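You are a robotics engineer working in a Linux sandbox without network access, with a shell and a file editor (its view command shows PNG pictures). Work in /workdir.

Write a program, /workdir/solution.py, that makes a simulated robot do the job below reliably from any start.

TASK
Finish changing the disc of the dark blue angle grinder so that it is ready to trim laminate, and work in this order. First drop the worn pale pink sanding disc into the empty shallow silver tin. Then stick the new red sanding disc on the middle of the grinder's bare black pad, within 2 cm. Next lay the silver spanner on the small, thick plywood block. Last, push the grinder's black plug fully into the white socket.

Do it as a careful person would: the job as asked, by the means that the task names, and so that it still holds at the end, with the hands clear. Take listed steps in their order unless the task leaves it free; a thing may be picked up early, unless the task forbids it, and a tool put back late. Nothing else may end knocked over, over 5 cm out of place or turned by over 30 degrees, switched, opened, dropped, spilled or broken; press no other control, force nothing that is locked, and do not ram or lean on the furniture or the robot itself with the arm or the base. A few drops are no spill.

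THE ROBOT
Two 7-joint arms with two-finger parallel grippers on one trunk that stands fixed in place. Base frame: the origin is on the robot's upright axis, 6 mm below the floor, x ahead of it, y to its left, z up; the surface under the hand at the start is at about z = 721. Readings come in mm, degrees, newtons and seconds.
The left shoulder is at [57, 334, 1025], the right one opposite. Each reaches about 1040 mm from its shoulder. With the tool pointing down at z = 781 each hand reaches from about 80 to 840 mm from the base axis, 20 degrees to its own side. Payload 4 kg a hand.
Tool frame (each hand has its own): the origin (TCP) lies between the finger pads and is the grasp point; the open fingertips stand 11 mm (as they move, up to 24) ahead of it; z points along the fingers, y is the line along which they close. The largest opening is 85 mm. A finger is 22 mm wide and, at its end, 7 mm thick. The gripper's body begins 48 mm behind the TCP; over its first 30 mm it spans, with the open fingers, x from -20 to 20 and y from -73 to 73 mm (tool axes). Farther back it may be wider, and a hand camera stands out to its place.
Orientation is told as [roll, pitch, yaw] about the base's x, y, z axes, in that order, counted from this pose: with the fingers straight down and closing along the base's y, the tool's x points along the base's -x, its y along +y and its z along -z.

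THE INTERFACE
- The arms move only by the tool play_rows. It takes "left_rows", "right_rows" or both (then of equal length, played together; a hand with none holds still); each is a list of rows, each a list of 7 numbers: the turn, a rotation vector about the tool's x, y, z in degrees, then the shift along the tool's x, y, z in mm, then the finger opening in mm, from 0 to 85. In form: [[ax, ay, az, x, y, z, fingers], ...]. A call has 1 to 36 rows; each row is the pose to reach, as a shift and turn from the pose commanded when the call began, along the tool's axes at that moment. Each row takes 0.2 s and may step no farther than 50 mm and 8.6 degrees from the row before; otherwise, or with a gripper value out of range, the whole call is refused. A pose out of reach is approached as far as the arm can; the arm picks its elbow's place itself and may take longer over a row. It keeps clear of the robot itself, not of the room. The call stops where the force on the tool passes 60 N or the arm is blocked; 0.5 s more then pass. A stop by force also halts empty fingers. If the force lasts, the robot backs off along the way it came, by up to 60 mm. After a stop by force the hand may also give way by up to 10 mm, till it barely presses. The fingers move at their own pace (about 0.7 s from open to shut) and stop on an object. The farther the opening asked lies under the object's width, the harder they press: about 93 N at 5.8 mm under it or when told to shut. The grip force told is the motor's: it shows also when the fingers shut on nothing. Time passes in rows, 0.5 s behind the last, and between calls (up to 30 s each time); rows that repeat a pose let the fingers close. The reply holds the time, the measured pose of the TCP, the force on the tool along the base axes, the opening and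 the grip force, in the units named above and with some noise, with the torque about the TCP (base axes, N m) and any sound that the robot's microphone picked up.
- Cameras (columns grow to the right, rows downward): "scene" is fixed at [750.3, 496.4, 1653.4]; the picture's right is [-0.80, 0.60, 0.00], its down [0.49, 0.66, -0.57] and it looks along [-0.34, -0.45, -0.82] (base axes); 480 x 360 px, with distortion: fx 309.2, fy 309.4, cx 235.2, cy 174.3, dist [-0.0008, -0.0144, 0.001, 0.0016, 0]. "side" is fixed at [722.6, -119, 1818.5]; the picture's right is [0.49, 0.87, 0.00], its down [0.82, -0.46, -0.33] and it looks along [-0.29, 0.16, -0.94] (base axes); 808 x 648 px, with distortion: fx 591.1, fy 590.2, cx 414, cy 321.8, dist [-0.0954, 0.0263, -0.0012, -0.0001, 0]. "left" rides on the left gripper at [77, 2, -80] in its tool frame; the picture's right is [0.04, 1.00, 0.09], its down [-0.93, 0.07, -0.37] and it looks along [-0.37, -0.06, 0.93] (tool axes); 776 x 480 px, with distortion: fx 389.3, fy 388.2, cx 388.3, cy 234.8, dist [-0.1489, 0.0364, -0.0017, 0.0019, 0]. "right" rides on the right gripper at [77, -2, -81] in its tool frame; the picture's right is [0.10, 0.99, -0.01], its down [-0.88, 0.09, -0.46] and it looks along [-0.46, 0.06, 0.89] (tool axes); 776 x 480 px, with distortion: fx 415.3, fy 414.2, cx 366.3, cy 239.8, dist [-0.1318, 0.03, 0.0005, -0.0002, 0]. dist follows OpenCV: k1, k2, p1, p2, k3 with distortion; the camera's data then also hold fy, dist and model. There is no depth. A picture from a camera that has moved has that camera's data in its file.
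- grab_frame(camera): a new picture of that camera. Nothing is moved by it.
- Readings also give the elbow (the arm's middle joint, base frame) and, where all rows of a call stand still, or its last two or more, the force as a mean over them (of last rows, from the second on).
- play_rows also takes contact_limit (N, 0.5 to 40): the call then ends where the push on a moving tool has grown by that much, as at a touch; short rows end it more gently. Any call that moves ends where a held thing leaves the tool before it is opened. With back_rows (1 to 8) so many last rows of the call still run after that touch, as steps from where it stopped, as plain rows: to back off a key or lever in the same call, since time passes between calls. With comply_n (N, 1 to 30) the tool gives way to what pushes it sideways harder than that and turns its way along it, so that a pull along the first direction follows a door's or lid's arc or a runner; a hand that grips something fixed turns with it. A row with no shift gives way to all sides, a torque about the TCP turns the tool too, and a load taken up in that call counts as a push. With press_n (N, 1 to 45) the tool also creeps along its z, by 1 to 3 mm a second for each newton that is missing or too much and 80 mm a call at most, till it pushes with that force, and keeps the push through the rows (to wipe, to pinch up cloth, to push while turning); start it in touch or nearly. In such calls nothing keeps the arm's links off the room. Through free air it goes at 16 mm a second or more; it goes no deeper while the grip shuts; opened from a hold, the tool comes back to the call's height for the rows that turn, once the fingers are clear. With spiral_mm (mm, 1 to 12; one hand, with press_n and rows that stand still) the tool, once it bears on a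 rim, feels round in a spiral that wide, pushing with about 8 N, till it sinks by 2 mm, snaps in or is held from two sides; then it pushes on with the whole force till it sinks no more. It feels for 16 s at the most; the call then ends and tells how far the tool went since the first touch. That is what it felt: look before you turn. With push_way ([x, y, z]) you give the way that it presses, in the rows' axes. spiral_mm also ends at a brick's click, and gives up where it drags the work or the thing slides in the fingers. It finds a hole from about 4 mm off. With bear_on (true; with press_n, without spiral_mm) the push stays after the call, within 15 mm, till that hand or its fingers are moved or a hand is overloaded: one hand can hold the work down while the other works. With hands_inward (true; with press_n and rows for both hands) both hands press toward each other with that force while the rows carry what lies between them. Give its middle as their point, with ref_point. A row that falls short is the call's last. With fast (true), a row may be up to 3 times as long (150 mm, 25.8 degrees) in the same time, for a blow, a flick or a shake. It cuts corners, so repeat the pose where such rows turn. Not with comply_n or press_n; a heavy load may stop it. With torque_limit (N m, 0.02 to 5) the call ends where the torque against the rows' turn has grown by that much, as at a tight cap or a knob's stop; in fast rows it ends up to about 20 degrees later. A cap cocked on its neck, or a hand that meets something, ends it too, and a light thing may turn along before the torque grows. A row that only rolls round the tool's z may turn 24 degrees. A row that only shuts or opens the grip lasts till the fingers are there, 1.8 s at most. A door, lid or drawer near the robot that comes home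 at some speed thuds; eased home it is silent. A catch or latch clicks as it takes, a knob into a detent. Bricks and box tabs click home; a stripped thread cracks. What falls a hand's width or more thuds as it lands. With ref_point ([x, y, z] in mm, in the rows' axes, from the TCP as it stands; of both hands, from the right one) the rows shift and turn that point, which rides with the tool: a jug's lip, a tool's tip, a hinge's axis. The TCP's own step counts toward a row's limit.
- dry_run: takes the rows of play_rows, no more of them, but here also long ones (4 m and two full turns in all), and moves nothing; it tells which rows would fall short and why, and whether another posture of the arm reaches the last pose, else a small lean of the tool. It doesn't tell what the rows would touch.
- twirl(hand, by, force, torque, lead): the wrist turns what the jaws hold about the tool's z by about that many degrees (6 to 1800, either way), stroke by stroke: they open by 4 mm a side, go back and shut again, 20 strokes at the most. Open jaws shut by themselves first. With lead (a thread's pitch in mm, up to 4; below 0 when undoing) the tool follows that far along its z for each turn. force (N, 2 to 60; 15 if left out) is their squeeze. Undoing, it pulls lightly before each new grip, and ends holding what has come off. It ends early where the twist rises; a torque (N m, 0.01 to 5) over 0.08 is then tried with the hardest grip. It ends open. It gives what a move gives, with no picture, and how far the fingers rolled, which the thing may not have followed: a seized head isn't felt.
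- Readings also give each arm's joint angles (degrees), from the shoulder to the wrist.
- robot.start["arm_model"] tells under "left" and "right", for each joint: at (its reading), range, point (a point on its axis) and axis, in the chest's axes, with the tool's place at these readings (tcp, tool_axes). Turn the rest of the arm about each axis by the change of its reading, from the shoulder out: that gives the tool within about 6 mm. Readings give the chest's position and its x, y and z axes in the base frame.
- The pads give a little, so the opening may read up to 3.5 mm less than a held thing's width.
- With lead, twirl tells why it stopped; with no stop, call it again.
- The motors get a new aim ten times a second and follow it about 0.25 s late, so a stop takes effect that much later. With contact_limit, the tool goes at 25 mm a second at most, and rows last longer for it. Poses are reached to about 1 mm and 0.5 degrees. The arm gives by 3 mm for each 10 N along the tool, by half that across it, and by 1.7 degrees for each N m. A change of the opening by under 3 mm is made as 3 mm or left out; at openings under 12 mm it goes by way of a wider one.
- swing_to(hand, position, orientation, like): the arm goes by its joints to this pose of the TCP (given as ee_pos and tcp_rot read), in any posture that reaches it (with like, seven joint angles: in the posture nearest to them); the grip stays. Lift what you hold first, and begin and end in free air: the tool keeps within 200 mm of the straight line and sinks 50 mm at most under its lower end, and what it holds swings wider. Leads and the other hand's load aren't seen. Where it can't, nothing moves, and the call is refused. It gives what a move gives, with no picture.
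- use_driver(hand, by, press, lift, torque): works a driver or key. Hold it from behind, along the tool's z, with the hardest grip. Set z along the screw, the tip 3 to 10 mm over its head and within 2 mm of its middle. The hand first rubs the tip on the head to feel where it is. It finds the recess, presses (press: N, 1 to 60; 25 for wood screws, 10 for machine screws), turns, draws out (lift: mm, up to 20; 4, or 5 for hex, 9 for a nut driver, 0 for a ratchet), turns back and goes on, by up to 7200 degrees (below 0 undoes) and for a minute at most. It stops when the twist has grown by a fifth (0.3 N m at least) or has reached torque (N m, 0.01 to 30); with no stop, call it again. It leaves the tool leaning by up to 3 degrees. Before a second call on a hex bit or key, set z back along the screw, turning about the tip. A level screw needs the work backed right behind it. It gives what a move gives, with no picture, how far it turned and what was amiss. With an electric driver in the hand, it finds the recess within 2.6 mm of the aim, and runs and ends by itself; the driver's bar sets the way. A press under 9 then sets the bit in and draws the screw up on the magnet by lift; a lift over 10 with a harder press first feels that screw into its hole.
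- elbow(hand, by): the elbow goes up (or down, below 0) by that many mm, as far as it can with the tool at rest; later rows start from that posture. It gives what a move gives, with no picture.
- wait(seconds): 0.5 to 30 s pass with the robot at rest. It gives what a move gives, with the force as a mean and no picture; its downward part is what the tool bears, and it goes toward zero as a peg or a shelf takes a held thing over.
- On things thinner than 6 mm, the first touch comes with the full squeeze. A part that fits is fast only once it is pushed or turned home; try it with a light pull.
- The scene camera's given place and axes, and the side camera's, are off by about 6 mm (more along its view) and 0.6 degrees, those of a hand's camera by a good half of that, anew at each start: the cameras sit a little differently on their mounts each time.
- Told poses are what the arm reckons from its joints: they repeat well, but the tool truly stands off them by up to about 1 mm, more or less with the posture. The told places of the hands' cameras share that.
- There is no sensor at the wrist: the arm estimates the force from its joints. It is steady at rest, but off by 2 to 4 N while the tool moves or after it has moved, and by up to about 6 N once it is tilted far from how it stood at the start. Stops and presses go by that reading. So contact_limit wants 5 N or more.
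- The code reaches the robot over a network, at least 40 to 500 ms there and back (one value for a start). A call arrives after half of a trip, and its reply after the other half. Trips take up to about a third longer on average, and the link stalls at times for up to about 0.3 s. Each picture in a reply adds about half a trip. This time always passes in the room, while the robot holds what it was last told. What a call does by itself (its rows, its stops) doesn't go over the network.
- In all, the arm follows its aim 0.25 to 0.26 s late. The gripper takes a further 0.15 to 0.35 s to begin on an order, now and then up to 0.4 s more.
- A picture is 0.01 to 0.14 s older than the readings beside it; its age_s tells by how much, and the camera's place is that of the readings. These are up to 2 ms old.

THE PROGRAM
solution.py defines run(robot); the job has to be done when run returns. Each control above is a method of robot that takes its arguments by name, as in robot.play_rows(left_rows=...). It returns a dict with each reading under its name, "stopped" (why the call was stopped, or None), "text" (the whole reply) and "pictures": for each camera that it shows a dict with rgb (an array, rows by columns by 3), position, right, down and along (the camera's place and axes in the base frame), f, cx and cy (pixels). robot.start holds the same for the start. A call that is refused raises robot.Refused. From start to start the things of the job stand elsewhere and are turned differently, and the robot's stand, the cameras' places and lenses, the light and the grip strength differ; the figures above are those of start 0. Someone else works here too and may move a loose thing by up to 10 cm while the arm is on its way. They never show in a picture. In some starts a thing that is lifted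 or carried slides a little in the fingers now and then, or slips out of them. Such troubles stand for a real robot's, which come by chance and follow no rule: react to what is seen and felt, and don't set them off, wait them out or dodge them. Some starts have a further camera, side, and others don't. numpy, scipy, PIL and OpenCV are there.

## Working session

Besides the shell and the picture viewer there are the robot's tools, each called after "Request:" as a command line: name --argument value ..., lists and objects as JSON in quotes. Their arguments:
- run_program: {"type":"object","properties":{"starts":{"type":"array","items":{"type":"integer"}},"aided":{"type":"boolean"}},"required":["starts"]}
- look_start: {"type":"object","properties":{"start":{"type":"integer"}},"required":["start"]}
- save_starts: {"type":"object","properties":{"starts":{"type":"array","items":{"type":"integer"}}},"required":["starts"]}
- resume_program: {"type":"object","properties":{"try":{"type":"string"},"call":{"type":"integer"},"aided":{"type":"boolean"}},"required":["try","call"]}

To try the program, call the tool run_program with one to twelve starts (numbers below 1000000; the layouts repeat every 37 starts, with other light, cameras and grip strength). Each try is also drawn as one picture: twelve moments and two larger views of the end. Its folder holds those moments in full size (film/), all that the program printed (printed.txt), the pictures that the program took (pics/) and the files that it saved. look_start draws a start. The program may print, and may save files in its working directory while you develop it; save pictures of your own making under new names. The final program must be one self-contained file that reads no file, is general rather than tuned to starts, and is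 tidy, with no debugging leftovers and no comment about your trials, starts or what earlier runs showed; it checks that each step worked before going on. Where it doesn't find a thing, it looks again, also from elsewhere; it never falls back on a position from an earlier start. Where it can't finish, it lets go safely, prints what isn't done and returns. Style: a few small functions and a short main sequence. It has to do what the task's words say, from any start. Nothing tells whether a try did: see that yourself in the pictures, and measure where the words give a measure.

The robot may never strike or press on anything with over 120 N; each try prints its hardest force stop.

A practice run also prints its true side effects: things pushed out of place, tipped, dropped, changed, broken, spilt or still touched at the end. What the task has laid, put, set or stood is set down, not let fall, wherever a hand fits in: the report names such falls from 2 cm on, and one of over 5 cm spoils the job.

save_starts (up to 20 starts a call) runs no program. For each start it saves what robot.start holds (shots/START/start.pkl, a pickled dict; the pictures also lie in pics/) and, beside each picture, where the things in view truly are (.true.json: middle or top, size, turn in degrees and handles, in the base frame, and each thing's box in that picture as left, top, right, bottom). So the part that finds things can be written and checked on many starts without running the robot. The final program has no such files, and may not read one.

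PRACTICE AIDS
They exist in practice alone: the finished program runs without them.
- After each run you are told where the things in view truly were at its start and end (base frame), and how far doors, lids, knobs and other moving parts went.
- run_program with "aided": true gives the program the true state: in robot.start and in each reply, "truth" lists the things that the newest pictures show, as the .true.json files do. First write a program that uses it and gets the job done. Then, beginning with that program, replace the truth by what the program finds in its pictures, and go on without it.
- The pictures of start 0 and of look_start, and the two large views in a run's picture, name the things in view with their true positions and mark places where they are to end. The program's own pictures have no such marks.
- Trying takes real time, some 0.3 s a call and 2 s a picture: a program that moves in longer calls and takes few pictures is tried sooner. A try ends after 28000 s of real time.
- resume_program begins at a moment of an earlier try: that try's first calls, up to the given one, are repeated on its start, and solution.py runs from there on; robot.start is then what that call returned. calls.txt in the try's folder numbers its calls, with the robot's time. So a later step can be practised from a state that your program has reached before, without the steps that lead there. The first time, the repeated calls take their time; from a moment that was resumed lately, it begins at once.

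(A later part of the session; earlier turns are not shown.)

```bash
cd /workdir; cat src/f_steps.py
```

```text
# ---------------------------------------------------------------- handling

HOVER = 18.0    # from this height the fingertips feel their way down, mm
DRAW = 14.0     # how much deeper the second hold on a disc is, mm


def edge_on(arm, place, way, pitch):
    """The pose with the fingers one above the other, pointing along a bearing and down by pitch."""
    return pose_at(place, way + 90 * arm.side, 90 - pitch, way)


def downward(arm, place, *yaws, rolls=(0, -10, 10, -20, 20)):
    """Poses that stand the fingertips on a place, either way round, upright or leaning, each with its cost."""
    for yaw, half_turn, pitch, roll in itertools.product(yaws, (0, 180), range(-48, 49, 12), rolls):
        axes = turn(UP * (yaw + half_turn)) @ turn([roll, 0, 0]) @ turn([0, pitch, 0]) @ FINGERS_DOWN
        tips = place + np.abs(axes[2]) @ [11, arm.width / 2 + 6, 0] * UP
        pose = by_point(pose_from(tips, axes, arm.side * 130))
        yield 1.5 * abs(pitch) + 2.5 * abs(roll) + abs(pose[5] - arm.pose[5]) / 40, pose


def hovering(choices, extra=0):
    return [(cost + extra, [shifted(pose, 90 * UP), shifted(pose, HOVER * UP)]) for cost, pose in choices]


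def land(arm, low):
    """Feel for the surface under a hovering pose and stop just above it."""
    touched = arm.touch(low) or arm.touch(shifted(low, -(HOVER + 12) * UP))
    log("land", touched, round(low[2] - HOVER - arm.pose[2], 1))
    if not touched or abs(low[2] - HOVER - arm.pose[2]) > 10:
        raise Trouble("the fingers did not land where they should")
    arm.go(shifted(arm.pose, 1.5 * UP))


def grasp(arm, load, least, most):
    arm.grip(0)
    if not least < arm.width < most:
        raise Trouble(f"the fingers missed the {load.kind.name}")
    arm.load, arm.taken_at = load, arm.pose


def release(shop, arm, opening):
    shop.things[arm.load.kind] = arm.load.from_tool(arm.pose)
    arm.load = None
    arm.grip(opening)


# ------------------------------------------------------------------- discs

def take_disc(shop, arm, kind):
    """Pinch the disc where it overhangs, tipping it up about its far edge; draw it out and take a deeper hold."""
    def plan(disc):
        under = [post for post in shop.obstacles(arm, kind) if abs(post[3] - disc.place[2]) < 10]
        for way, pitch in itertools.product(range(-80, 91, 10), (5, 10, 14)):
            edge = disc.place - disc.radius * heading(way)
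            depth = min(14, gaps(edge + np.outer([-11, 0, 11], heading(way + 90)), under).min() - 1.5)
            if depth > 5:
                rise = (2 * disc.radius - depth) * np.sin(np.radians(pitch)) + 2
                pinch = by_point(edge_on(arm, edge + depth * heading(way), way, pitch), [0, arm.side * rise, TIP])
                before = shifted(pinch, -45 * heading(way))
                yield 12 * (14 - depth) + 3 * pitch, [shifted(before, 110 * UP), before, pinch, shifted(pinch, 60 * UP)]

    _, before, pinch, lifted = shop.approach(arm, kind, plan, 45)
    disc, way = shop.things[kind], unit((pinch - before)[:3])
    arm.opening = opening = 2 * (by_point(pinch, -TIP * UP)[2] - disc.place[2]) + 20
    arm.go(before)
    arm.go(pinch, step=8)
    far_edge = (disc.place + disc.radius * way - pinch[:3]) @ axes_of(pinch)[:, 2]
    load = disc._replace(place=(far_edge - disc.radius) * UP, axes=turn([90, 0, 0]))
    grasp(arm, load, 0.4, 5)
    arm.go(shifted(pinch, -DRAW * way), step=5)
    release(shop, arm, opening - 8)
    arm.go(pinch, step=5)
    grasp(arm, load._replace(place=load.place - DRAW * UP), 0.4, 5)
    arm.go(lifted, step=12)


def drop_disc(shop, arm):
    """Stand the disc steeply in the tin, near its far wall, and let it fall flat."""
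    def plan(tin):
        for way, pitch in itertools.product(range(-75, 76, 15), (60, 50)):
            edge = np.r_[tin.place[:2], shop.bench + 17] + (tin.radius - 20) * heading(way)
            pose = by_point(edge_on(arm, edge, way, pitch), arm.load.place + arm.load.radius * UP)
            yield abs(way) / 10 + 2 * (60 - pitch), [shifted(pose, 65 * UP), pose]

    above, low = shop.approach(arm, TIN, plan)
    if arm.touch(low) or not has_stayed(shop.things[TIN], [shop.look(arm)]):
        arm.go(above)
        if apart(shop.things[TIN], shop.inspect(arm, TIN)) > 5:
            raise Trouble("the tin has been moved")
        above, low = shop.travel(arm, plan(shop.things[TIN]))
        arm.touch(low)
    release(shop, arm, 40)
    arm.go(above)


def in_tin(shop, arm, disc):
    return apart(disc, shop.things[TIN]) < 130 and disc.place[2] < shop.bench + 35 and apart(disc, shop.recheck(arm, TIN)) < 35


def lay_disc(shop, arm):
    """Set the disc's far edge on the pad, lower its near edge and draw the fingers out."""
    radius = arm.load.radius

    def plan(pad):
        for way, pitch in itertools.product(range(-70, 51, 10), (25, 32, 40)):
            far = pad.place + (radius - 2) * heading(way)
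            landed = by_point(edge_on(arm, far + 4 * UP, way, pitch), arm.load.place + radius * UP)
            lowered = by_point(edge_on(arm, far - 2 * radius * heading(way) + 12 * UP, way, pitch), [0, arm.side * 7, 13])
            yield abs(way + 10) / 4 + pitch - 25, [shifted(landed, 70 * UP), landed, lowered, shifted(lowered, -30 * heading(way))]

    above, landed, lowered, out = shop.approach(arm, PAD, plan)
    arm.go(shifted(landed, 12 * UP), step=20)
    arm.go(landed, step=4)
    release(shop, arm, 14)
    arm.touch(lowered)
    arm.go(at_height(out, arm.pose[2] + 1), shifted(out, 100 * UP))


def on_pad(shop, arm, disc):
    pad = shop.things[PAD]
    log("on pad", (disc.place - pad.place).round(1))
    return apart(disc, pad) < pad.radius and abs(disc.place[2] - pad.place[2]) < 12


def nudge_disc(shop, arm):
    """Push the disc's overhanging edge in with the shut fingertips, stopping just short of the pad."""
    disc, pad = shop.things[NEW], shop.things[PAD]
    way = bearing(pad.place - disc.place)
    push = (apart(disc, pad) + 12) * heading(way)
    arm.grip(0)
    starts = downward(arm, disc.place - (disc.radius + 22) * heading(way) - 5 * UP, way + 90)
    above, start, end = shop.travel(arm, [(cost, [shifted(pose, 60 * UP), pose, shifted(pose, push)]) for cost, pose in starts], NEW)
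    arm.go(start, step=12)
    arm.touch(end)
    arm.go(start, above, step=12)


def centre_disc(shop, arm):
    with contextlib.suppress(NoWay):
        for _ in range(3):
            if apart(shop.things[NEW], shop.things[PAD]) > 8:
                nudge_disc(shop, arm)
                shop.inspect(arm, NEW)
    if apart(shop.things[NEW], shop.things[PAD]) > 19:
        raise Trouble("the disc is not in the middle of the pad")


def press_disc(shop, arm):
    """Press the disc's middle firmly onto the pad with the shut fingertips."""
    arm.grip(0)
    above, low = shop.travel(arm, hovering(downward(arm, shop.things[NEW].place, 0, 60, 120)))
    land(arm, low)
    arm.press(35, 10)
    log("pressed", arm.pose - low)
    arm.go(above)


# ----------------------------------------------------------------- spanner

def squared(spanner, pose):
    """The spanner as it will lie when the fingers have shut on it and turned it parallel to their pads."""
    tips = by_point(pose, -TIP * UP)[:3]
    swing = turn(UP * wrap(bearing(axes_of(pose)[:, 1]) - bearing(spanner.axes[:, 1]), 180))
    return spanner._replace(place=tips + swing @ (spanner.place - tips), axes=swing @ spanner.axes)


def take_spanner(shop, arm, kind):
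    """Feel for the bench with the fingers astride the shank, then shut them."""
    def plan(spanner):
        posts = shop.obstacles(arm)
        for skew, along in itertools.product((0, -18, 18, -36, 36), (0, -30, 30)):
            place, yaw = spanner.place + spanner.axes @ [along, 0, -kind.height], bearing(spanner.axes[:, 0]) + skew
            if not skew or gaps(squared(spanner, pose_at(place, yaw)).outline()[0], posts).min() > 0:
                yield from hovering(downward(arm, place, yaw, rolls=(0, -8, 8)), 2 * abs(skew) + abs(along))

    above, low = shop.approach(arm, kind, plan, 48)
    land(arm, low)
    arm.grip(22)
    arm.touch(shifted(arm.pose, -10 * UP))
    arm.go(shifted(arm.pose, 1.5 * UP))
    grasp(arm, squared(shop.things[kind], arm.pose).into_tool(arm.pose), 6, 20)
    arm.go(above, step=15)


def lay_spanner(shop, arm):
    """Set the spanner down on the middle of the block, if possible level and along it."""
    def holds(block):
        for aslant, roll, pitch in itertools.product(range(0, 360, 15), (0, -12, 12, -24, 24), (0, -7, 7)):
            axes = block.axes @ turn([0, 0, aslant]) @ turn([roll, pitch, 0]) @ arm.load.axes.T
            pose = pose_from(block.place + (SPANNER.height + abs(pitch) / 2) * UP, axes, arm.side * 130)
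            yield abs(wrap(aslant, 180)) / 3 + 2 * abs(roll) + 4 * abs(pitch), by_point(pose, arm.load.place)

    above, low = shop.approach(arm, BLOCK, lambda block: hovering(holds(block)))
    land(arm, low)
    release(shop, arm, 35)
    arm.go(above)


def on_block(shop, arm, spanner):
    if apart(spanner, shop.things[BLOCK]) > 130 or spanner.place[2] < shop.bench + 12:
        return False
    block = shop.recheck(arm, BLOCK)
    log("on block", ((spanner.place - block.place) @ block.axes).round(1))
    return (np.abs((spanner.place - block.place) @ block.axes[:, :2]) < np.multiply([40, 25], block.scale)).all()


# -------------------------------------------------------------------- plug

def over_socket(socket, load, pose):
    """Tool poses that hold the plug's pins just above the holes, each with how far it twists the cord."""
    for flip in (1, -1):
        axes = socket.axes * [flip, flip, 1] @ load.axes.T
        over = by_point(pose_from(socket.place + (30 * load.scale + 7) * UP, axes, pose[5]), load.place)
        yield abs(over[5] - pose[5]), over


def take_plug(shop, arm, kind):
    """Grip the plug across its width, in such a way that the arm can also bring it upright over the socket."""
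    def plan(plug):
        for half_turn, pitch, roll in itertools.product((0, 180), (0, -15, 15, -30, 30, -45, 45), (0, -12, 12, -24, 24)):
            axes = plug.axes @ turn([0, roll, 0]) @ turn([pitch, 0, 0]) @ turn([0, 0, 90 + half_turn]) @ FINGERS_DOWN
            tips = plug.place + (11 * abs(heading(pitch)[1]) - 7 * plug.scale) / heading(pitch)[0] * -axes[:, 2]
            pose = by_point(pose_from(tips, axes, arm.side * 130))
            back = shifted(pose, -45 * axes[:, 2])
            for twist, over in over_socket(shop.things[SOCKET], plug.into_tool(pose), pose):
                cost = abs(pitch) + 2 * abs(roll) + twist / 4 + np.linalg.norm(pose[3:5]) / 2
                yield cost, [shifted(back, 70 * UP), back, pose, at_height(pose, shop.bench + 170), shifted(over, 60 * UP), over]

    _, back, pose, lifted, _, _ = shop.approach(arm, kind, plan, 50 * shop.scale)
    arm.go(back, step=20)
    arm.touch(pose)
    plug = shop.things[kind].into_tool(arm.pose)
    grasp(arm, plug._replace(place=plug.place * [1, 0, 1]), 29 * plug.scale, 41 * plug.scale)
    arm.go(lifted, step=15)


def push_plug(shop, arm):
    """Feel the pins into the holes and push till the plug is home."""
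    socket = shop.things[SOCKET]
    above, over = shop.travel(arm, [(twist, [shifted(over, 40 * UP), over]) for twist, over in over_socket(socket, arm.load, arm.pose)])
    log("in hand", shop.look(arm) and 0, arm.load.from_tool(arm.pose).place.round(1))
    arm.go(over, step=10)
    arm.go(over)
    replies = [arm.press(15, 5, spiral_mm=7)]
    log("spiral", (arm.load.from_tool(arm.pose).place - socket.place).round(1))
    if over[2] - arm.pose[2] < 14:
        arm.go(above)
        put_back(shop, arm)
        raise Trouble("the pins did not find the holes")
    replies.append(arm.press(45, 12))
    log("press", (arm.load.from_tool(arm.pose).place - socket.place).round(1))
    if not any(reply.get("heard") for reply in replies):
        log("TROUBLE no snap")
    arm.press(2, 4)
    release(shop, arm, 60)
    arm.go(shifted(above, 40 * UP))


def in_socket(shop, arm, plug):
    off = plug.place - shop.things[SOCKET].place
    log("in socket", off.round(1), plug.axes[:, 2].round(2))
    return np.linalg.norm(off[:2]) < 5 and off[2] < 11 * plug.scale + 4


# ----------------------------------------------------------------- the job

def put_back(shop, arm):
    """Set the load down where it was taken."""
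    pose = arm.taken_at
    shop.travel(arm, [(0, [shifted(pose, 70 * UP), pose])])
    arm.touch(pose)
    release(shop, arm, arm.width + 20)
    away = by_point(pose, 45 * UP)
    arm.haven = shifted(away, 70 * UP)
    arm.go(away, arm.haven, step=15)


def back_off(shop, arm):
    """After trouble: note a lost load, free the fingers and return to free air."""
    if arm.load:
        arm.grip(0)
        if arm.width < 0.4:
            release(shop, arm, 45)
    else:
        arm.grip(np.clip(arm.width + 5, 45, WIDE))
    if arm.haven is not None:
        arm.go(arm.haven, step=15)


def bring(shop, arm, kind, take, put, arrived):
    """Take a thing and put it in its place, till it is seen there; give the arm that saw it."""
    why = "it did not get there"
    for tries_left in range(5, -1, -1):
        try:
            if not arm.load:
                shop.park(shop.other(arm))
                if arrived(shop, arm, shop.inspect(arm, kind)):
                    return arm
                if not tries_left:
                    break
                take(shop, arm, kind)
            put(shop, arm)
        except (Trouble, shop.robot.Refused) as trouble:
            why = trouble
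            log("TROUBLE", kind.name, why)
            back_off(shop, arm)
            if isinstance(trouble, NoWay):
                if arm.load:
                    put_back(shop, arm)
                arm = shop.other(arm)
    raise Trouble(why)


def bin_worn_disc(shop):
    far = np.linalg.norm((shop.things[TIN].place - shop.left.pivots[1])[:2]) > 820
    bring(shop, shop.right if far else shop.left, WORN, take_disc, drop_disc, in_tin)


def fit_new_disc(shop):
    arm = bring(shop, shop.left, NEW, take_disc, lay_disc, on_pad)
    centre_disc(shop, arm)
    press_disc(shop, arm)


def put_spanner_away(shop):
    shop.park(shop.left)
    bring(shop, shop.left, SPANNER, take_spanner, lay_spanner, on_block)


def plug_in(shop):
    bring(shop, shop.right, PLUG, take_plug, push_plug, in_socket)


def stand_clear(shop):
    for arm in shop.arms:
        with contextlib.suppress(Trouble, shop.robot.Refused):
            if arm.load:
                put_back(shop, arm)
            if shop.things:
                shop.park(arm)


STEPS = [("finding the things", Shop.survey), ("worn disc into the tin", bin_worn_disc),
         ("new disc onto the pad", fit_new_disc), ("spanner onto the block", put_spanner_away),
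         ("plug into the socket", plug_in)]


def run(robot):
    shop = Shop(robot)
    for index, (_, step) in enumerate(STEPS):
        try:
            step(shop)
        except (Trouble, robot.Refused) as trouble:
            print(f"Not done: {', '.join(name for name, _ in STEPS[index:])} ({trouble}).")
            break
    stand_clear(shop)
```

```bash
cd /workdir; cat src/e_shop.py; cat dev/fake.py dev/ff.sh dev/build.py dev/logging.txt dev/lg.sh
```

```text
# ----------------------------------------------------------- the workplace

class Shop:
    """The robot at its bench, and what it knows of the things there."""

    # x, y, yaw and forward lean of the left hand; the leaning views tell how deep the camera sits on its mount
    OVERVIEW = [(440, 380, 10, 0), (440, 200, 0, 0), (370, 60, 0, 0), (470, 60, 80, 0), (560, 120, 110, 22),
                (670, 230, 180, 35), (620, 350, 250, 25), (480, 440, 275, 0), (400, 500, 30, 0)]
    AREA = (570, -30), (310, 620)

    def __init__(self, robot):
        self.robot, self.things, self.stands = robot, {}, {}
        self.left, self.right = self.arms = Arm(robot, "left"), Arm(robot, "right")
        self.bench = self.scale = self.views = None

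    def other(self, arm):
        return self.right if arm is self.left else self.left

    def look(self, arm):
        return View(arm, self.robot.grab_frame(camera=arm.hand)["pictures"][arm.hand])

    def overview(self, z=1140):
        """Views from high above each free arm's half of the bench; the arms begin and end parked."""
        views = []
        for arm, (x, y, yaw, lean) in itertools.product(self.arms, self.OVERVIEW):
            if not arm.load:
                arm.go(pose_at([x, arm.side * y, z + lean], arm.side * yaw, lean))
                views.append(self.look(arm))
        return views

    def survey(self):
        """Find the bench and all on it; for what is not seen at first, look again from higher up."""
        for arm in self.arms:
            arm.go(at_height(arm.pose, max(arm.pose[2], 1100)))
            arm.unwind(pose_at([430, arm.side * 280, 1120]))
            arm.go(pose_at([450, arm.side * 450, 1140], arm.side * 30))
        views = self.overview()
        try:
            self.take_stock(views)
        except Unseen:
            self.take_stock(views + self.overview(1200))

    def take_stock(self, views):
        self.bench = calibrate(views, self.arms)
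        for kind in (PAD, GRINDER, WORN, NEW, TIN, TUB, BOTTLE, BLOCK, SOCKET, SPANNER, PLUG):
            area = (self.things[PAD].place, (220, 220)) if kind is GRINDER else self.AREA
            heights = self.bench + kind.height + 7.0 * np.arange(-(kind.height // 60), kind.height // 60 + 1)
            self.locate(kind, views, *area, heights, self.scale if kind in (PLUG, GRINDER) else None)
            self.scale = self.things[PAD].scale

    def locate(self, kind, views, centre, reach, heights, scale):
        if kind.height < 30:
            tall = [self.posts_of(other)[0] for other in self.things if other is not kind and (other.height > 50 or other is BOTTLE)]
            views = [view.without(tall + [stand.post(self.bench) for stand in self.stands.values()]) for view in views]
        thing = self.things[kind] = find(kind, views, centre, reach, heights, scale)
        if kind in (WORN, NEW) and abs(thing.place[2] - self.bench - kind.height) < 15:
            if not any(gaps(thing.place, [under.post()]) < 8 for under in (self.things[PAD], *self.stands.values())):
                self.stands[kind] = find_stand(thing, views)
                log("stand", self.stands[kind].place.round())
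        return thing

    def posts_of(self, kind):
        """The room that a thing takes up."""
        thing, pad, foot, size = self.things[kind], self.things[PAD], self.bench, self.scale
        if kind is BOTTLE:
            return [[*thing.place[:2], foot, foot + 280 * size, 46 * size],
                    [*thing.place[:2], foot + 240 * size, foot + 285 * size, 72 * size]]
        if kind is GRINDER:
            way = size * unit((thing.place - pad.place)[:2])
            return [[*pad.place[:2] + way * along, foot, foot + 70 * size, 36 * size] for along in (70, 125, 180, 235)]
        if kind is PAD:
            carcass = [*pad.place[:2] + np.multiply(size, [-10, 290]), foot, foot + 160 * size, 195 * size]
            return [pad.post(foot), carcass]
        if kind in (BLOCK, SOCKET):
            length, width, _ = thing.scale * kind.outline[:, :3].max(0) - 20
            spots = [thing.place + thing.axes @ [x * length, y * width, 0] for x in (-1, 0, 1) for y in (-1, 1)]
            return [[x, y, foot, top, 23] for x, y, top in spots]
        if kind in (SPANNER, PLUG):
            return []
        return [thing.post(thing.place[2] if kind in (WORN, NEW) else foot)]

    def obstacles(self, arm, but=None):
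        """Posts for the bench, the robot's beam, trunk and shoulders, the other arm and the things."""
        posts = [[0, 0, 0, self.bench, 2000], [-1870, 0, 0, 741, 2000], [0, 0, 0, 2000, 50],
                 [57, 334, 0, 1090, 55], [57, -334, 0, 1090, 55]]
        posts += [stand.post(self.bench) for stand in self.stands.values()]
        for kind in self.things:
            if kind not in (but, arm.load and arm.load.kind):
                posts += self.posts_of(kind)
        return posts + self.other(arm).posts()

    def travel(self, arm, options, but=None):
        """Go to the first pose of the best option; give its poses."""
        transit, poses = arm.choose(options, self.obstacles(arm, but), self.bench)
        arm.haven = None
        arm.go(*transit, poses[0])
        arm.haven = poses[0]
        return poses

    def park(self, arm):
        pose = pose_at([420, arm.side * 480, 1140], arm.side * 70)
        if np.abs(arm.pose - pose).max() > 50:
            self.travel(arm, [(0, [pose])])
            if not arm.load and np.abs(arm.joints - ELBOW_OUT)[1:3].max() > 40:
                arm.unwind(pose)

    def look_at(self, arm, target, way, slant=32, distance=290):
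        """A view of the target along about this bearing and slant, with nothing in between."""
        def options():
            for yaw, more, far in itertools.product(arm.side * np.arange(-60, 301, 20), (0, -15, 15), (0, 80, 200)):
                sight = heading(yaw) * np.sin(np.radians(slant + more)) - UP * np.cos(np.radians(slant + more))
                hidden = (gaps(target - np.linspace(70, distance + far, 12)[:, None] * sight, posts).min(1) < 20).sum()
                pose = pose_at(target - (distance + far) * sight, yaw, slant + more - (15 if arm.load else 27), yaw)
                cost = abs(wrap(yaw - way)) / 2 + abs(yaw - arm.pose[5]) / 40 + abs(more) + far / 5 + 25 * hidden
                cost += 30 * (abs(yaw - arm.pose[5]) < 25)
                yield cost, [by_point(pose, [77, 0, -80])]

        if not arm.load and arm.opening < WIDE:
            arm.grip(WIDE)
        posts = self.obstacles(arm)
        self.travel(arm, options())
        return self.look(arm)

    def look_round(self, arm, target, turns):
        ways = bearing(target - arm.pivots[1]) + arm.side * np.array(turns)
        return [self.look_at(arm, target, way) for way in sorted(ways, reverse=bool(arm.pose[5] > ways.mean()))]

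    def inspect(self, arm, kind):
        """Look at a thing from several sides. If it is not about where it was, try the best matches on the whole bench."""
        levels = {WORN: range(2, 140, 9), NEW: range(2, 140, 9), SPANNER: (4, 21), PLUG: (18, 30, 42, 58)}
        heights = self.bench + self.scale * np.array(levels.get(kind, [kind.height]))
        scale, overview = self.things[kind].scale, []
        for _ in range(4):
            known = self.things[kind]
            self.views = self.look_round(arm, known.place, (0, 90, 180, 270) if kind is PLUG else (0, 70, 140))
            try:
                if apart(self.locate(kind, self.views, known.place, (130, 130), heights, scale), known) < 50:
                    return self.things[kind]
            except Unseen:
                overview = [view.without([[*known.place[:2], self.bench, known.place[2], 40]]) for view in overview]
                if not overview:
                    self.park(arm)
                    overview = self.overview()
                self.locate(kind, overview, *self.AREA, heights, scale)
        raise Unseen(f"the {kind.name} is not to be found")

    def recheck(self, arm, kind):
        """A thing as it is now, if the latest close views show that it has been moved."""
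        return self.things[kind] if has_stayed(self.things[kind], self.views) else self.inspect(arm, kind)

    def approach(self, arm, kind, plan, opening=0):
        """Go to where plan(thing) begins, till a look from there shows that the thing has stayed in its place."""
        moved = np.inf
        for _ in range(4):
            thing = self.things[kind]
            if not arm.load:
                arm.grip(opening)
            poses = self.travel(arm, plan(thing), None if arm.load else kind)
            if has_stayed(thing, [self.look(arm)]) or moved < 5:
                return poses
            moved = apart(self.inspect(arm, kind), thing)
        raise Trouble(f"the {kind.name} does not stay in its place")
# reachability of the planned moves on all layouts, with a kinematic stand-in for the robot
exec(open('/workdir/dev/lab.py').read())
VERB='-v' in sys.argv
OUT=[]
def log(*a):
    if a[0] in('choose','TROUBLE'):
        import inspect as I
        names=[f.function for f in I.stack()[1:7]]
        who=[n for n in names if n not in('choose','travel','approach')][0]
        OUT.append((who,a))
        if VERB: print('  ',who,*a)
class Robot:
    class Refused(Exception): pass
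    def __init__(s,d): s.start=d; s.st=dict(d); s.m={h:Arm(s,h) for h in('left','right')}; s.rows=0; s.calls=0; s.w=1.2
    def put(s,h,p,q):
        s.st[h+'_ee_pos']=p[:3]; s.st[h+'_tcp_rot']=Rotation.from_matrix(axes_of(p)@FINGERS_DOWN).as_euler('xyz',degrees=True); s.st[h+'_joint angles']=q; s.m[h].pose=p; s.m[h].joints=q
    def play_rows(s,**k):
        h='left' if 'left_rows' in k else 'right'; rows=np.array(k[h+'_rows']); m=s.m[h]; A=axes_of(m.pose); p0=p=m.pose; q=m.joints[None]; assert len(rows)<=36,len(rows)
        last=np.zeros(7); far=-(A@rows[-1,3:6])[2]; hit='contact_limit' in k and (abs(far-30)<.1 or abs(far-10)<.1)
        if 'spiral_mm' in k: p0=shifted(p0,-25*UP)
        for r in rows:
            assert np.linalg.norm(r[3:6]-last[3:6])<50 and np.linalg.norm(turn_of(turn(last[:3]).T@turn(r[:3])))<8.6; last=r
            p=pose_from(p0[:3]+A@r[3:6],A@turn(r[:3]),p[5]); q,_,miss=m.follow(q,p[None])
            if hit and np.linalg.norm(r[3:6])>(17 if far>20 else 1): break
        s.rows+=len(rows); s.calls+=1
        s.put(h,p,q[0]); s.st[h+'_width']=rows[-1,6] or s.w; s.st['stopped']='touch' if hit else None
        return dict(s.st)
    def swing_to(s,hand,position,orientation,like):
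        m=s.m[hand]; q=np.array([like],float); pl,ax,_,_=m.forward(q)
        for p in np.linspace(pose_from(pl[0],ax[0],0),m.pose,20): q,_,_=m.follow(q,p[None])
        OUT.append(('swing',('TROUBLE',str(m.joints[:3].round())))); s.put(hand,m.pose,q[0]); return dict(s.st)
def explain(arm,route,posts):
    q,last=arm.joints[None],arm.pose
    for leg,goal in enumerate(route):
        G=[];M=[];Q=[]
        for p in np.linspace(last,goal,14)[1:]:
            q,pts,miss=arm.follow(q,p[None]); c,rad=arm.balls(p[None],pts,0<leg<=TRANSIT); g=(gaps(c,posts)-rad[:,None])[0]; G.append((round(float(g.min())),*map(int,np.unravel_index(g.argmin(),g.shape)))); M.append(miss[0]); Q.append(q[0])
        print('      leg',leg,goal.round(),'gap,ball,post',min(G),np.round(posts[min(G)[2]]),'miss %.0f'%max(M),q[0].round(),'minq2 %.0f'%np.min(Q,0)[1])
        last=goal
choose0=Arm.choose
def choose(arm,options,posts,bench):
    options=list(options)
    try: return choose0(arm,options,posts,bench)
    except Trouble:
        if '-x' in sys.argv:
            print(len(options),'options',arm.limits)
            R=np.array([t+p for c,p in options for t in list(arm.transits(p[0],(bench+100,bench+180,bench+270,1130)))[::max(1,len(options)//8)]]); arm.rate(R,posts); g,p=arm.debug
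            for i in {np.minimum(g.min(1),p).argmax(),p.argmax()}: print('   route',g[i].min(),p[i]); explain(arm,R[i],posts)
            sys.exit()
        raise
Arm.choose=choose
def tilt_of(s):
    f=f'/workdir/data/{s}.plug'
    return pickle.load(open(f,'rb')) if os.path.exists(f) else None
for s in [int(a) for a in sys.argv[1:] if a.isdigit()] or range(37):
    d,T=load(s); OUT.clear(); t0=time.time()
    if os.path.exists(f'/workdir/data/{s}.pkl'): T={**pickle.load(open(f'/workdir/data/{s}.pkl','rb'))[11]['truth'],**T}
    d0=dict(d); d0.update({k:v for k,v in load(0)[0].items() if k.startswith(('left','right','arm_model','chest'))})
    r=Robot(d0); shop=Shop(r); shop.bench=T['plywood block']['foot_top_z'][0]; shop.scale=sc=T['grinder pad face']['size'][0]/100
    def th(k,n,scale=None,dz=0): t=T[n]; return Thing(k,top(t)+dz*UP,turn(UP*t['yaw']),scale or t['size'][0]/np.ptp(k.outline[:,0]))
    for k,n in((PAD,'grinder pad face'),(WORN,'used sanding disc'),(NEW,'new coarse disc'),(TIN,'shallow tin'),(TUB,'amber screw tub'),(BOTTLE,'cut-off glue bottle'),(BLOCK,'plywood block'),(SOCKET,'socket')):
        if n in T: shop.things[k]=th(k,n)
    shop.things[SPANNER]=th(SPANNER,'spanner',dz=-5); p=th(PLUG,'grinder plug',sc); pp=tilt_of(s)
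    shop.things[PLUG]=p._replace(place=np.r_[p.place[:2],shop.bench+30*sc]) if pp is None else p._replace(place=pp[0],axes=pp[1])
    shop.things[GRINDER]=Thing(GRINDER,shop.things[PAD].place-130*heading(T['socket']['yaw']-90),np.eye(3),1)
    if 'wood stain tin' not in T: t=T['used sanding disc']; T['wood stain tin']=dict(t,centre=t['centre']+20*sc*heading(T['socket']['yaw']-80),size=np.multiply(t['size'],1.085))
    if 'small wax polish tin' not in T: t=T['new coarse disc']; T['small wax polish tin']=dict(t,size=np.multiply(t['size'],.72))
    shop.stands={WORN:th(WORN,'wood stain tin'),NEW:th(NEW,'small wax polish tin')}
    for a in sys.argv:
        if a.startswith('-m'):
            rng=np.random.default_rng([s,int(a[2:])]); k=(SPANNER,TIN,BLOCK)[int(a[2:])%3]; t=shop.things[k]
            P=[q for o in shop.things if o not in(k,PAD) for q in shop.posts_of(o)]+[x.post() for x in shop.stands.values()]
            while True:
                n=t._replace(place=t.place+rng.uniform(60,100)*heading(rng.uniform(0,360)))
                if gaps(n.outline()[0]*[1,1,0]+(shop.bench+3)*UP,P).min()>8 and n.place[0]>shop.things[SOCKET].place[0]-20: break
            shop.things[k]=n; print(k.name,n.place[:2].round(),end=' ')
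    if '-42' in sys.argv: shop.things[SPANNER]=shop.things[SPANNER]._replace(place=shop.things[SPANNER].place+[85,21,0])
    for a in shop.arms: a.go(pose_at([450,a.side*450,1140],a.side*30),pose_at([400,a.side*500,1140],a.side*30))
    shop.survey=lambda:0; shop.look=lambda arm:1; has_stayed=lambda *a:True
    def loc(kind,*a):
        r.w={SPANNER:14,PLUG:34*sc}.get(kind,1.2); return shop.things[kind]
    shop.locate=loc; seen=set()
    def arrived(shop,arm,t):
        if np.linalg.norm((t.place-shop.things[{WORN:TIN,NEW:PAD,SPANNER:BLOCK,PLUG:SOCKET}[t.kind]].place)[:2])<30:
            if t.kind is NEW: shop.things[NEW]=t._replace(place=shop.things[PAD].place+UP)
            if t.kind is WORN: shop.things[WORN]=t._replace(place=shop.things[TIN].place-45*UP)
            return True
        seen.add(t.kind)
    in_tin=on_pad=on_block=in_socket=arrived
    Shop0=Shop; Shop=lambda r:shop; run(r); Shop=Shop0
    print(s,'rows',r.rows,'calls',r.calls,'%.0fs'%(time.time()-t0),'look max',max(int(a[3][5:]) for w,a in OUT if w=='look_at'),'|','|'.join(w[:7]+' '+(a[3][5:]+' '+a[4].replace('gap ','g').replace('play ','p') if a[0]=='choose' else '!'+a[1]) for w,a in OUT if w not in('look_at','park','swing') and (a[0]!='choose' or int(a[3][5:])>65)),flush=True)
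export OMP_NUM_THREADS=1 OPENBLAS_NUM_THREADS=1
(python3 fake.py $(seq 0 17) > /tmp/f1 2>&1 &  python3 fake.py $(seq 18 36) > /tmp/f2 2>&1; wait); cat /tmp/f1 /tmp/f2 | cut -c1-200
import glob,sys,re
s=''.join(open(f).read() for f in sorted(glob.glob('/workdir/src/[a-z]_*.py')))
if 'final' in sys.argv: s=''.join(l for l in s.splitlines(True) if not (l.strip().startswith('log(') or l.rstrip().endswith('# log')))
else: s+=open('/workdir/dev/logging.txt').read()+''.join(open(f).read() for f in sys.argv[1:])
compile(s,'s','exec'); open('/workdir/solution.py','w').write(s); print(len(s.splitlines()),'lines')


import pickle, time
_LOG=open('log.txt','w'); _SHOTS=[]; _T={'t':0}; _TRUTH={}
np.set_printoptions(suppress=True,linewidth=200)
def log(*a):
    print('%5.0f c%d p%d'%(_T['t'],_T.get('n',0),len(_SHOTS)),*a,file=_LOG,flush=True)
    if a[0]=='TROUBLE': print(' '.join(map(str,a[1:]))[:110])
_look=Shop.look
def _look2(self,arm):
    r=self.robot.grab_frame(camera=arm.hand); p=r['pictures'][arm.hand]; _T['n']=_T.get('n',0)+1
    for t in r.get('truth') or []:
        o=_TRUTH.get(t['name']); _TRUTH[t['name']]=t
        if o and 'centre' in t and t['name'] not in('grinder cord','laminate chip') and np.abs(np.subtract(t['centre'],o['centre'])).max()>2:
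            log('   truth',t['name'],o['centre'],'->',t['centre'],'yaw',t.get('yaw'),'tilt',t.get('tilt'))
    for a in self.arms:
        if a.load: log('   load',a.load.from_tool(a.pose).place.round(1),'w',a.width)
    _SHOTS.append(dict({k:v for k,v in p.items() if k!='rgb'},hand=arm.hand,pose=arm.pose.copy(),width=arm.width,err=arm.camera_error,truth=dict(_TRUTH),
        arms={a.hand:(a.pose.copy(),a.width,a.load and tuple(a.load[1:]),a.load and a.load.kind.name,a.joints,getattr(a,'taken_at',None),a.opening) for a in self.arms},bench=self.bench,stands={k.name:tuple(t[1:]) for k,t in self.stands.items()},things={k.name:tuple(t[1:]) for k,t in self.things.items()}))
    pickle.dump(_SHOTS,open('meta.pkl','wb'))
    return View(arm,p)
Shop.look=_look2
_read=Arm.read
def _read2(self,reply):
    _read(self,reply); _T['t']=reply['time_s']; _T['n']=_T.get('n',-2)+1
    if reply.get('stopped') or reply.get('heard') or (self.load and abs(self.width-_T.get('w',0))>.25):
        log('   .',self.hand,self.pose.round(1),'w',self.width,'F',reply[self.hand+'_ft_force'],reply.get('heard') or '',(reply.get('stopped') or '')[:150])
    _T['w']=self.width
    return reply
_grasp=grasp
def grasp(arm,*a):
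    try: _grasp(arm,*a)
    finally: log('   grasp',arm.pose.round(1),'w',arm.width)
Arm.read=_read2
# lg.sh RUN START from-picture to-picture [exclude regex]
awk -v a=$3 -v b=$4 '{p=substr($3,2)+0; if(p>=a&&p<=b) print}' /workdir/runs/$(printf %03d $1)_start$2/log.txt | grep -vE "${5:-zzzz}" | sed -E 's/stopped in row ([0-9]+) \([a-z]+ hand\): /r\1 /; s/the force on the tool changed.*/touch/; s/; the commanded.*//; s/np.float(32|64)//g; s/ +/ /g; s/\. / /g; s/\.\]/]/g' | cut -c1-170
```

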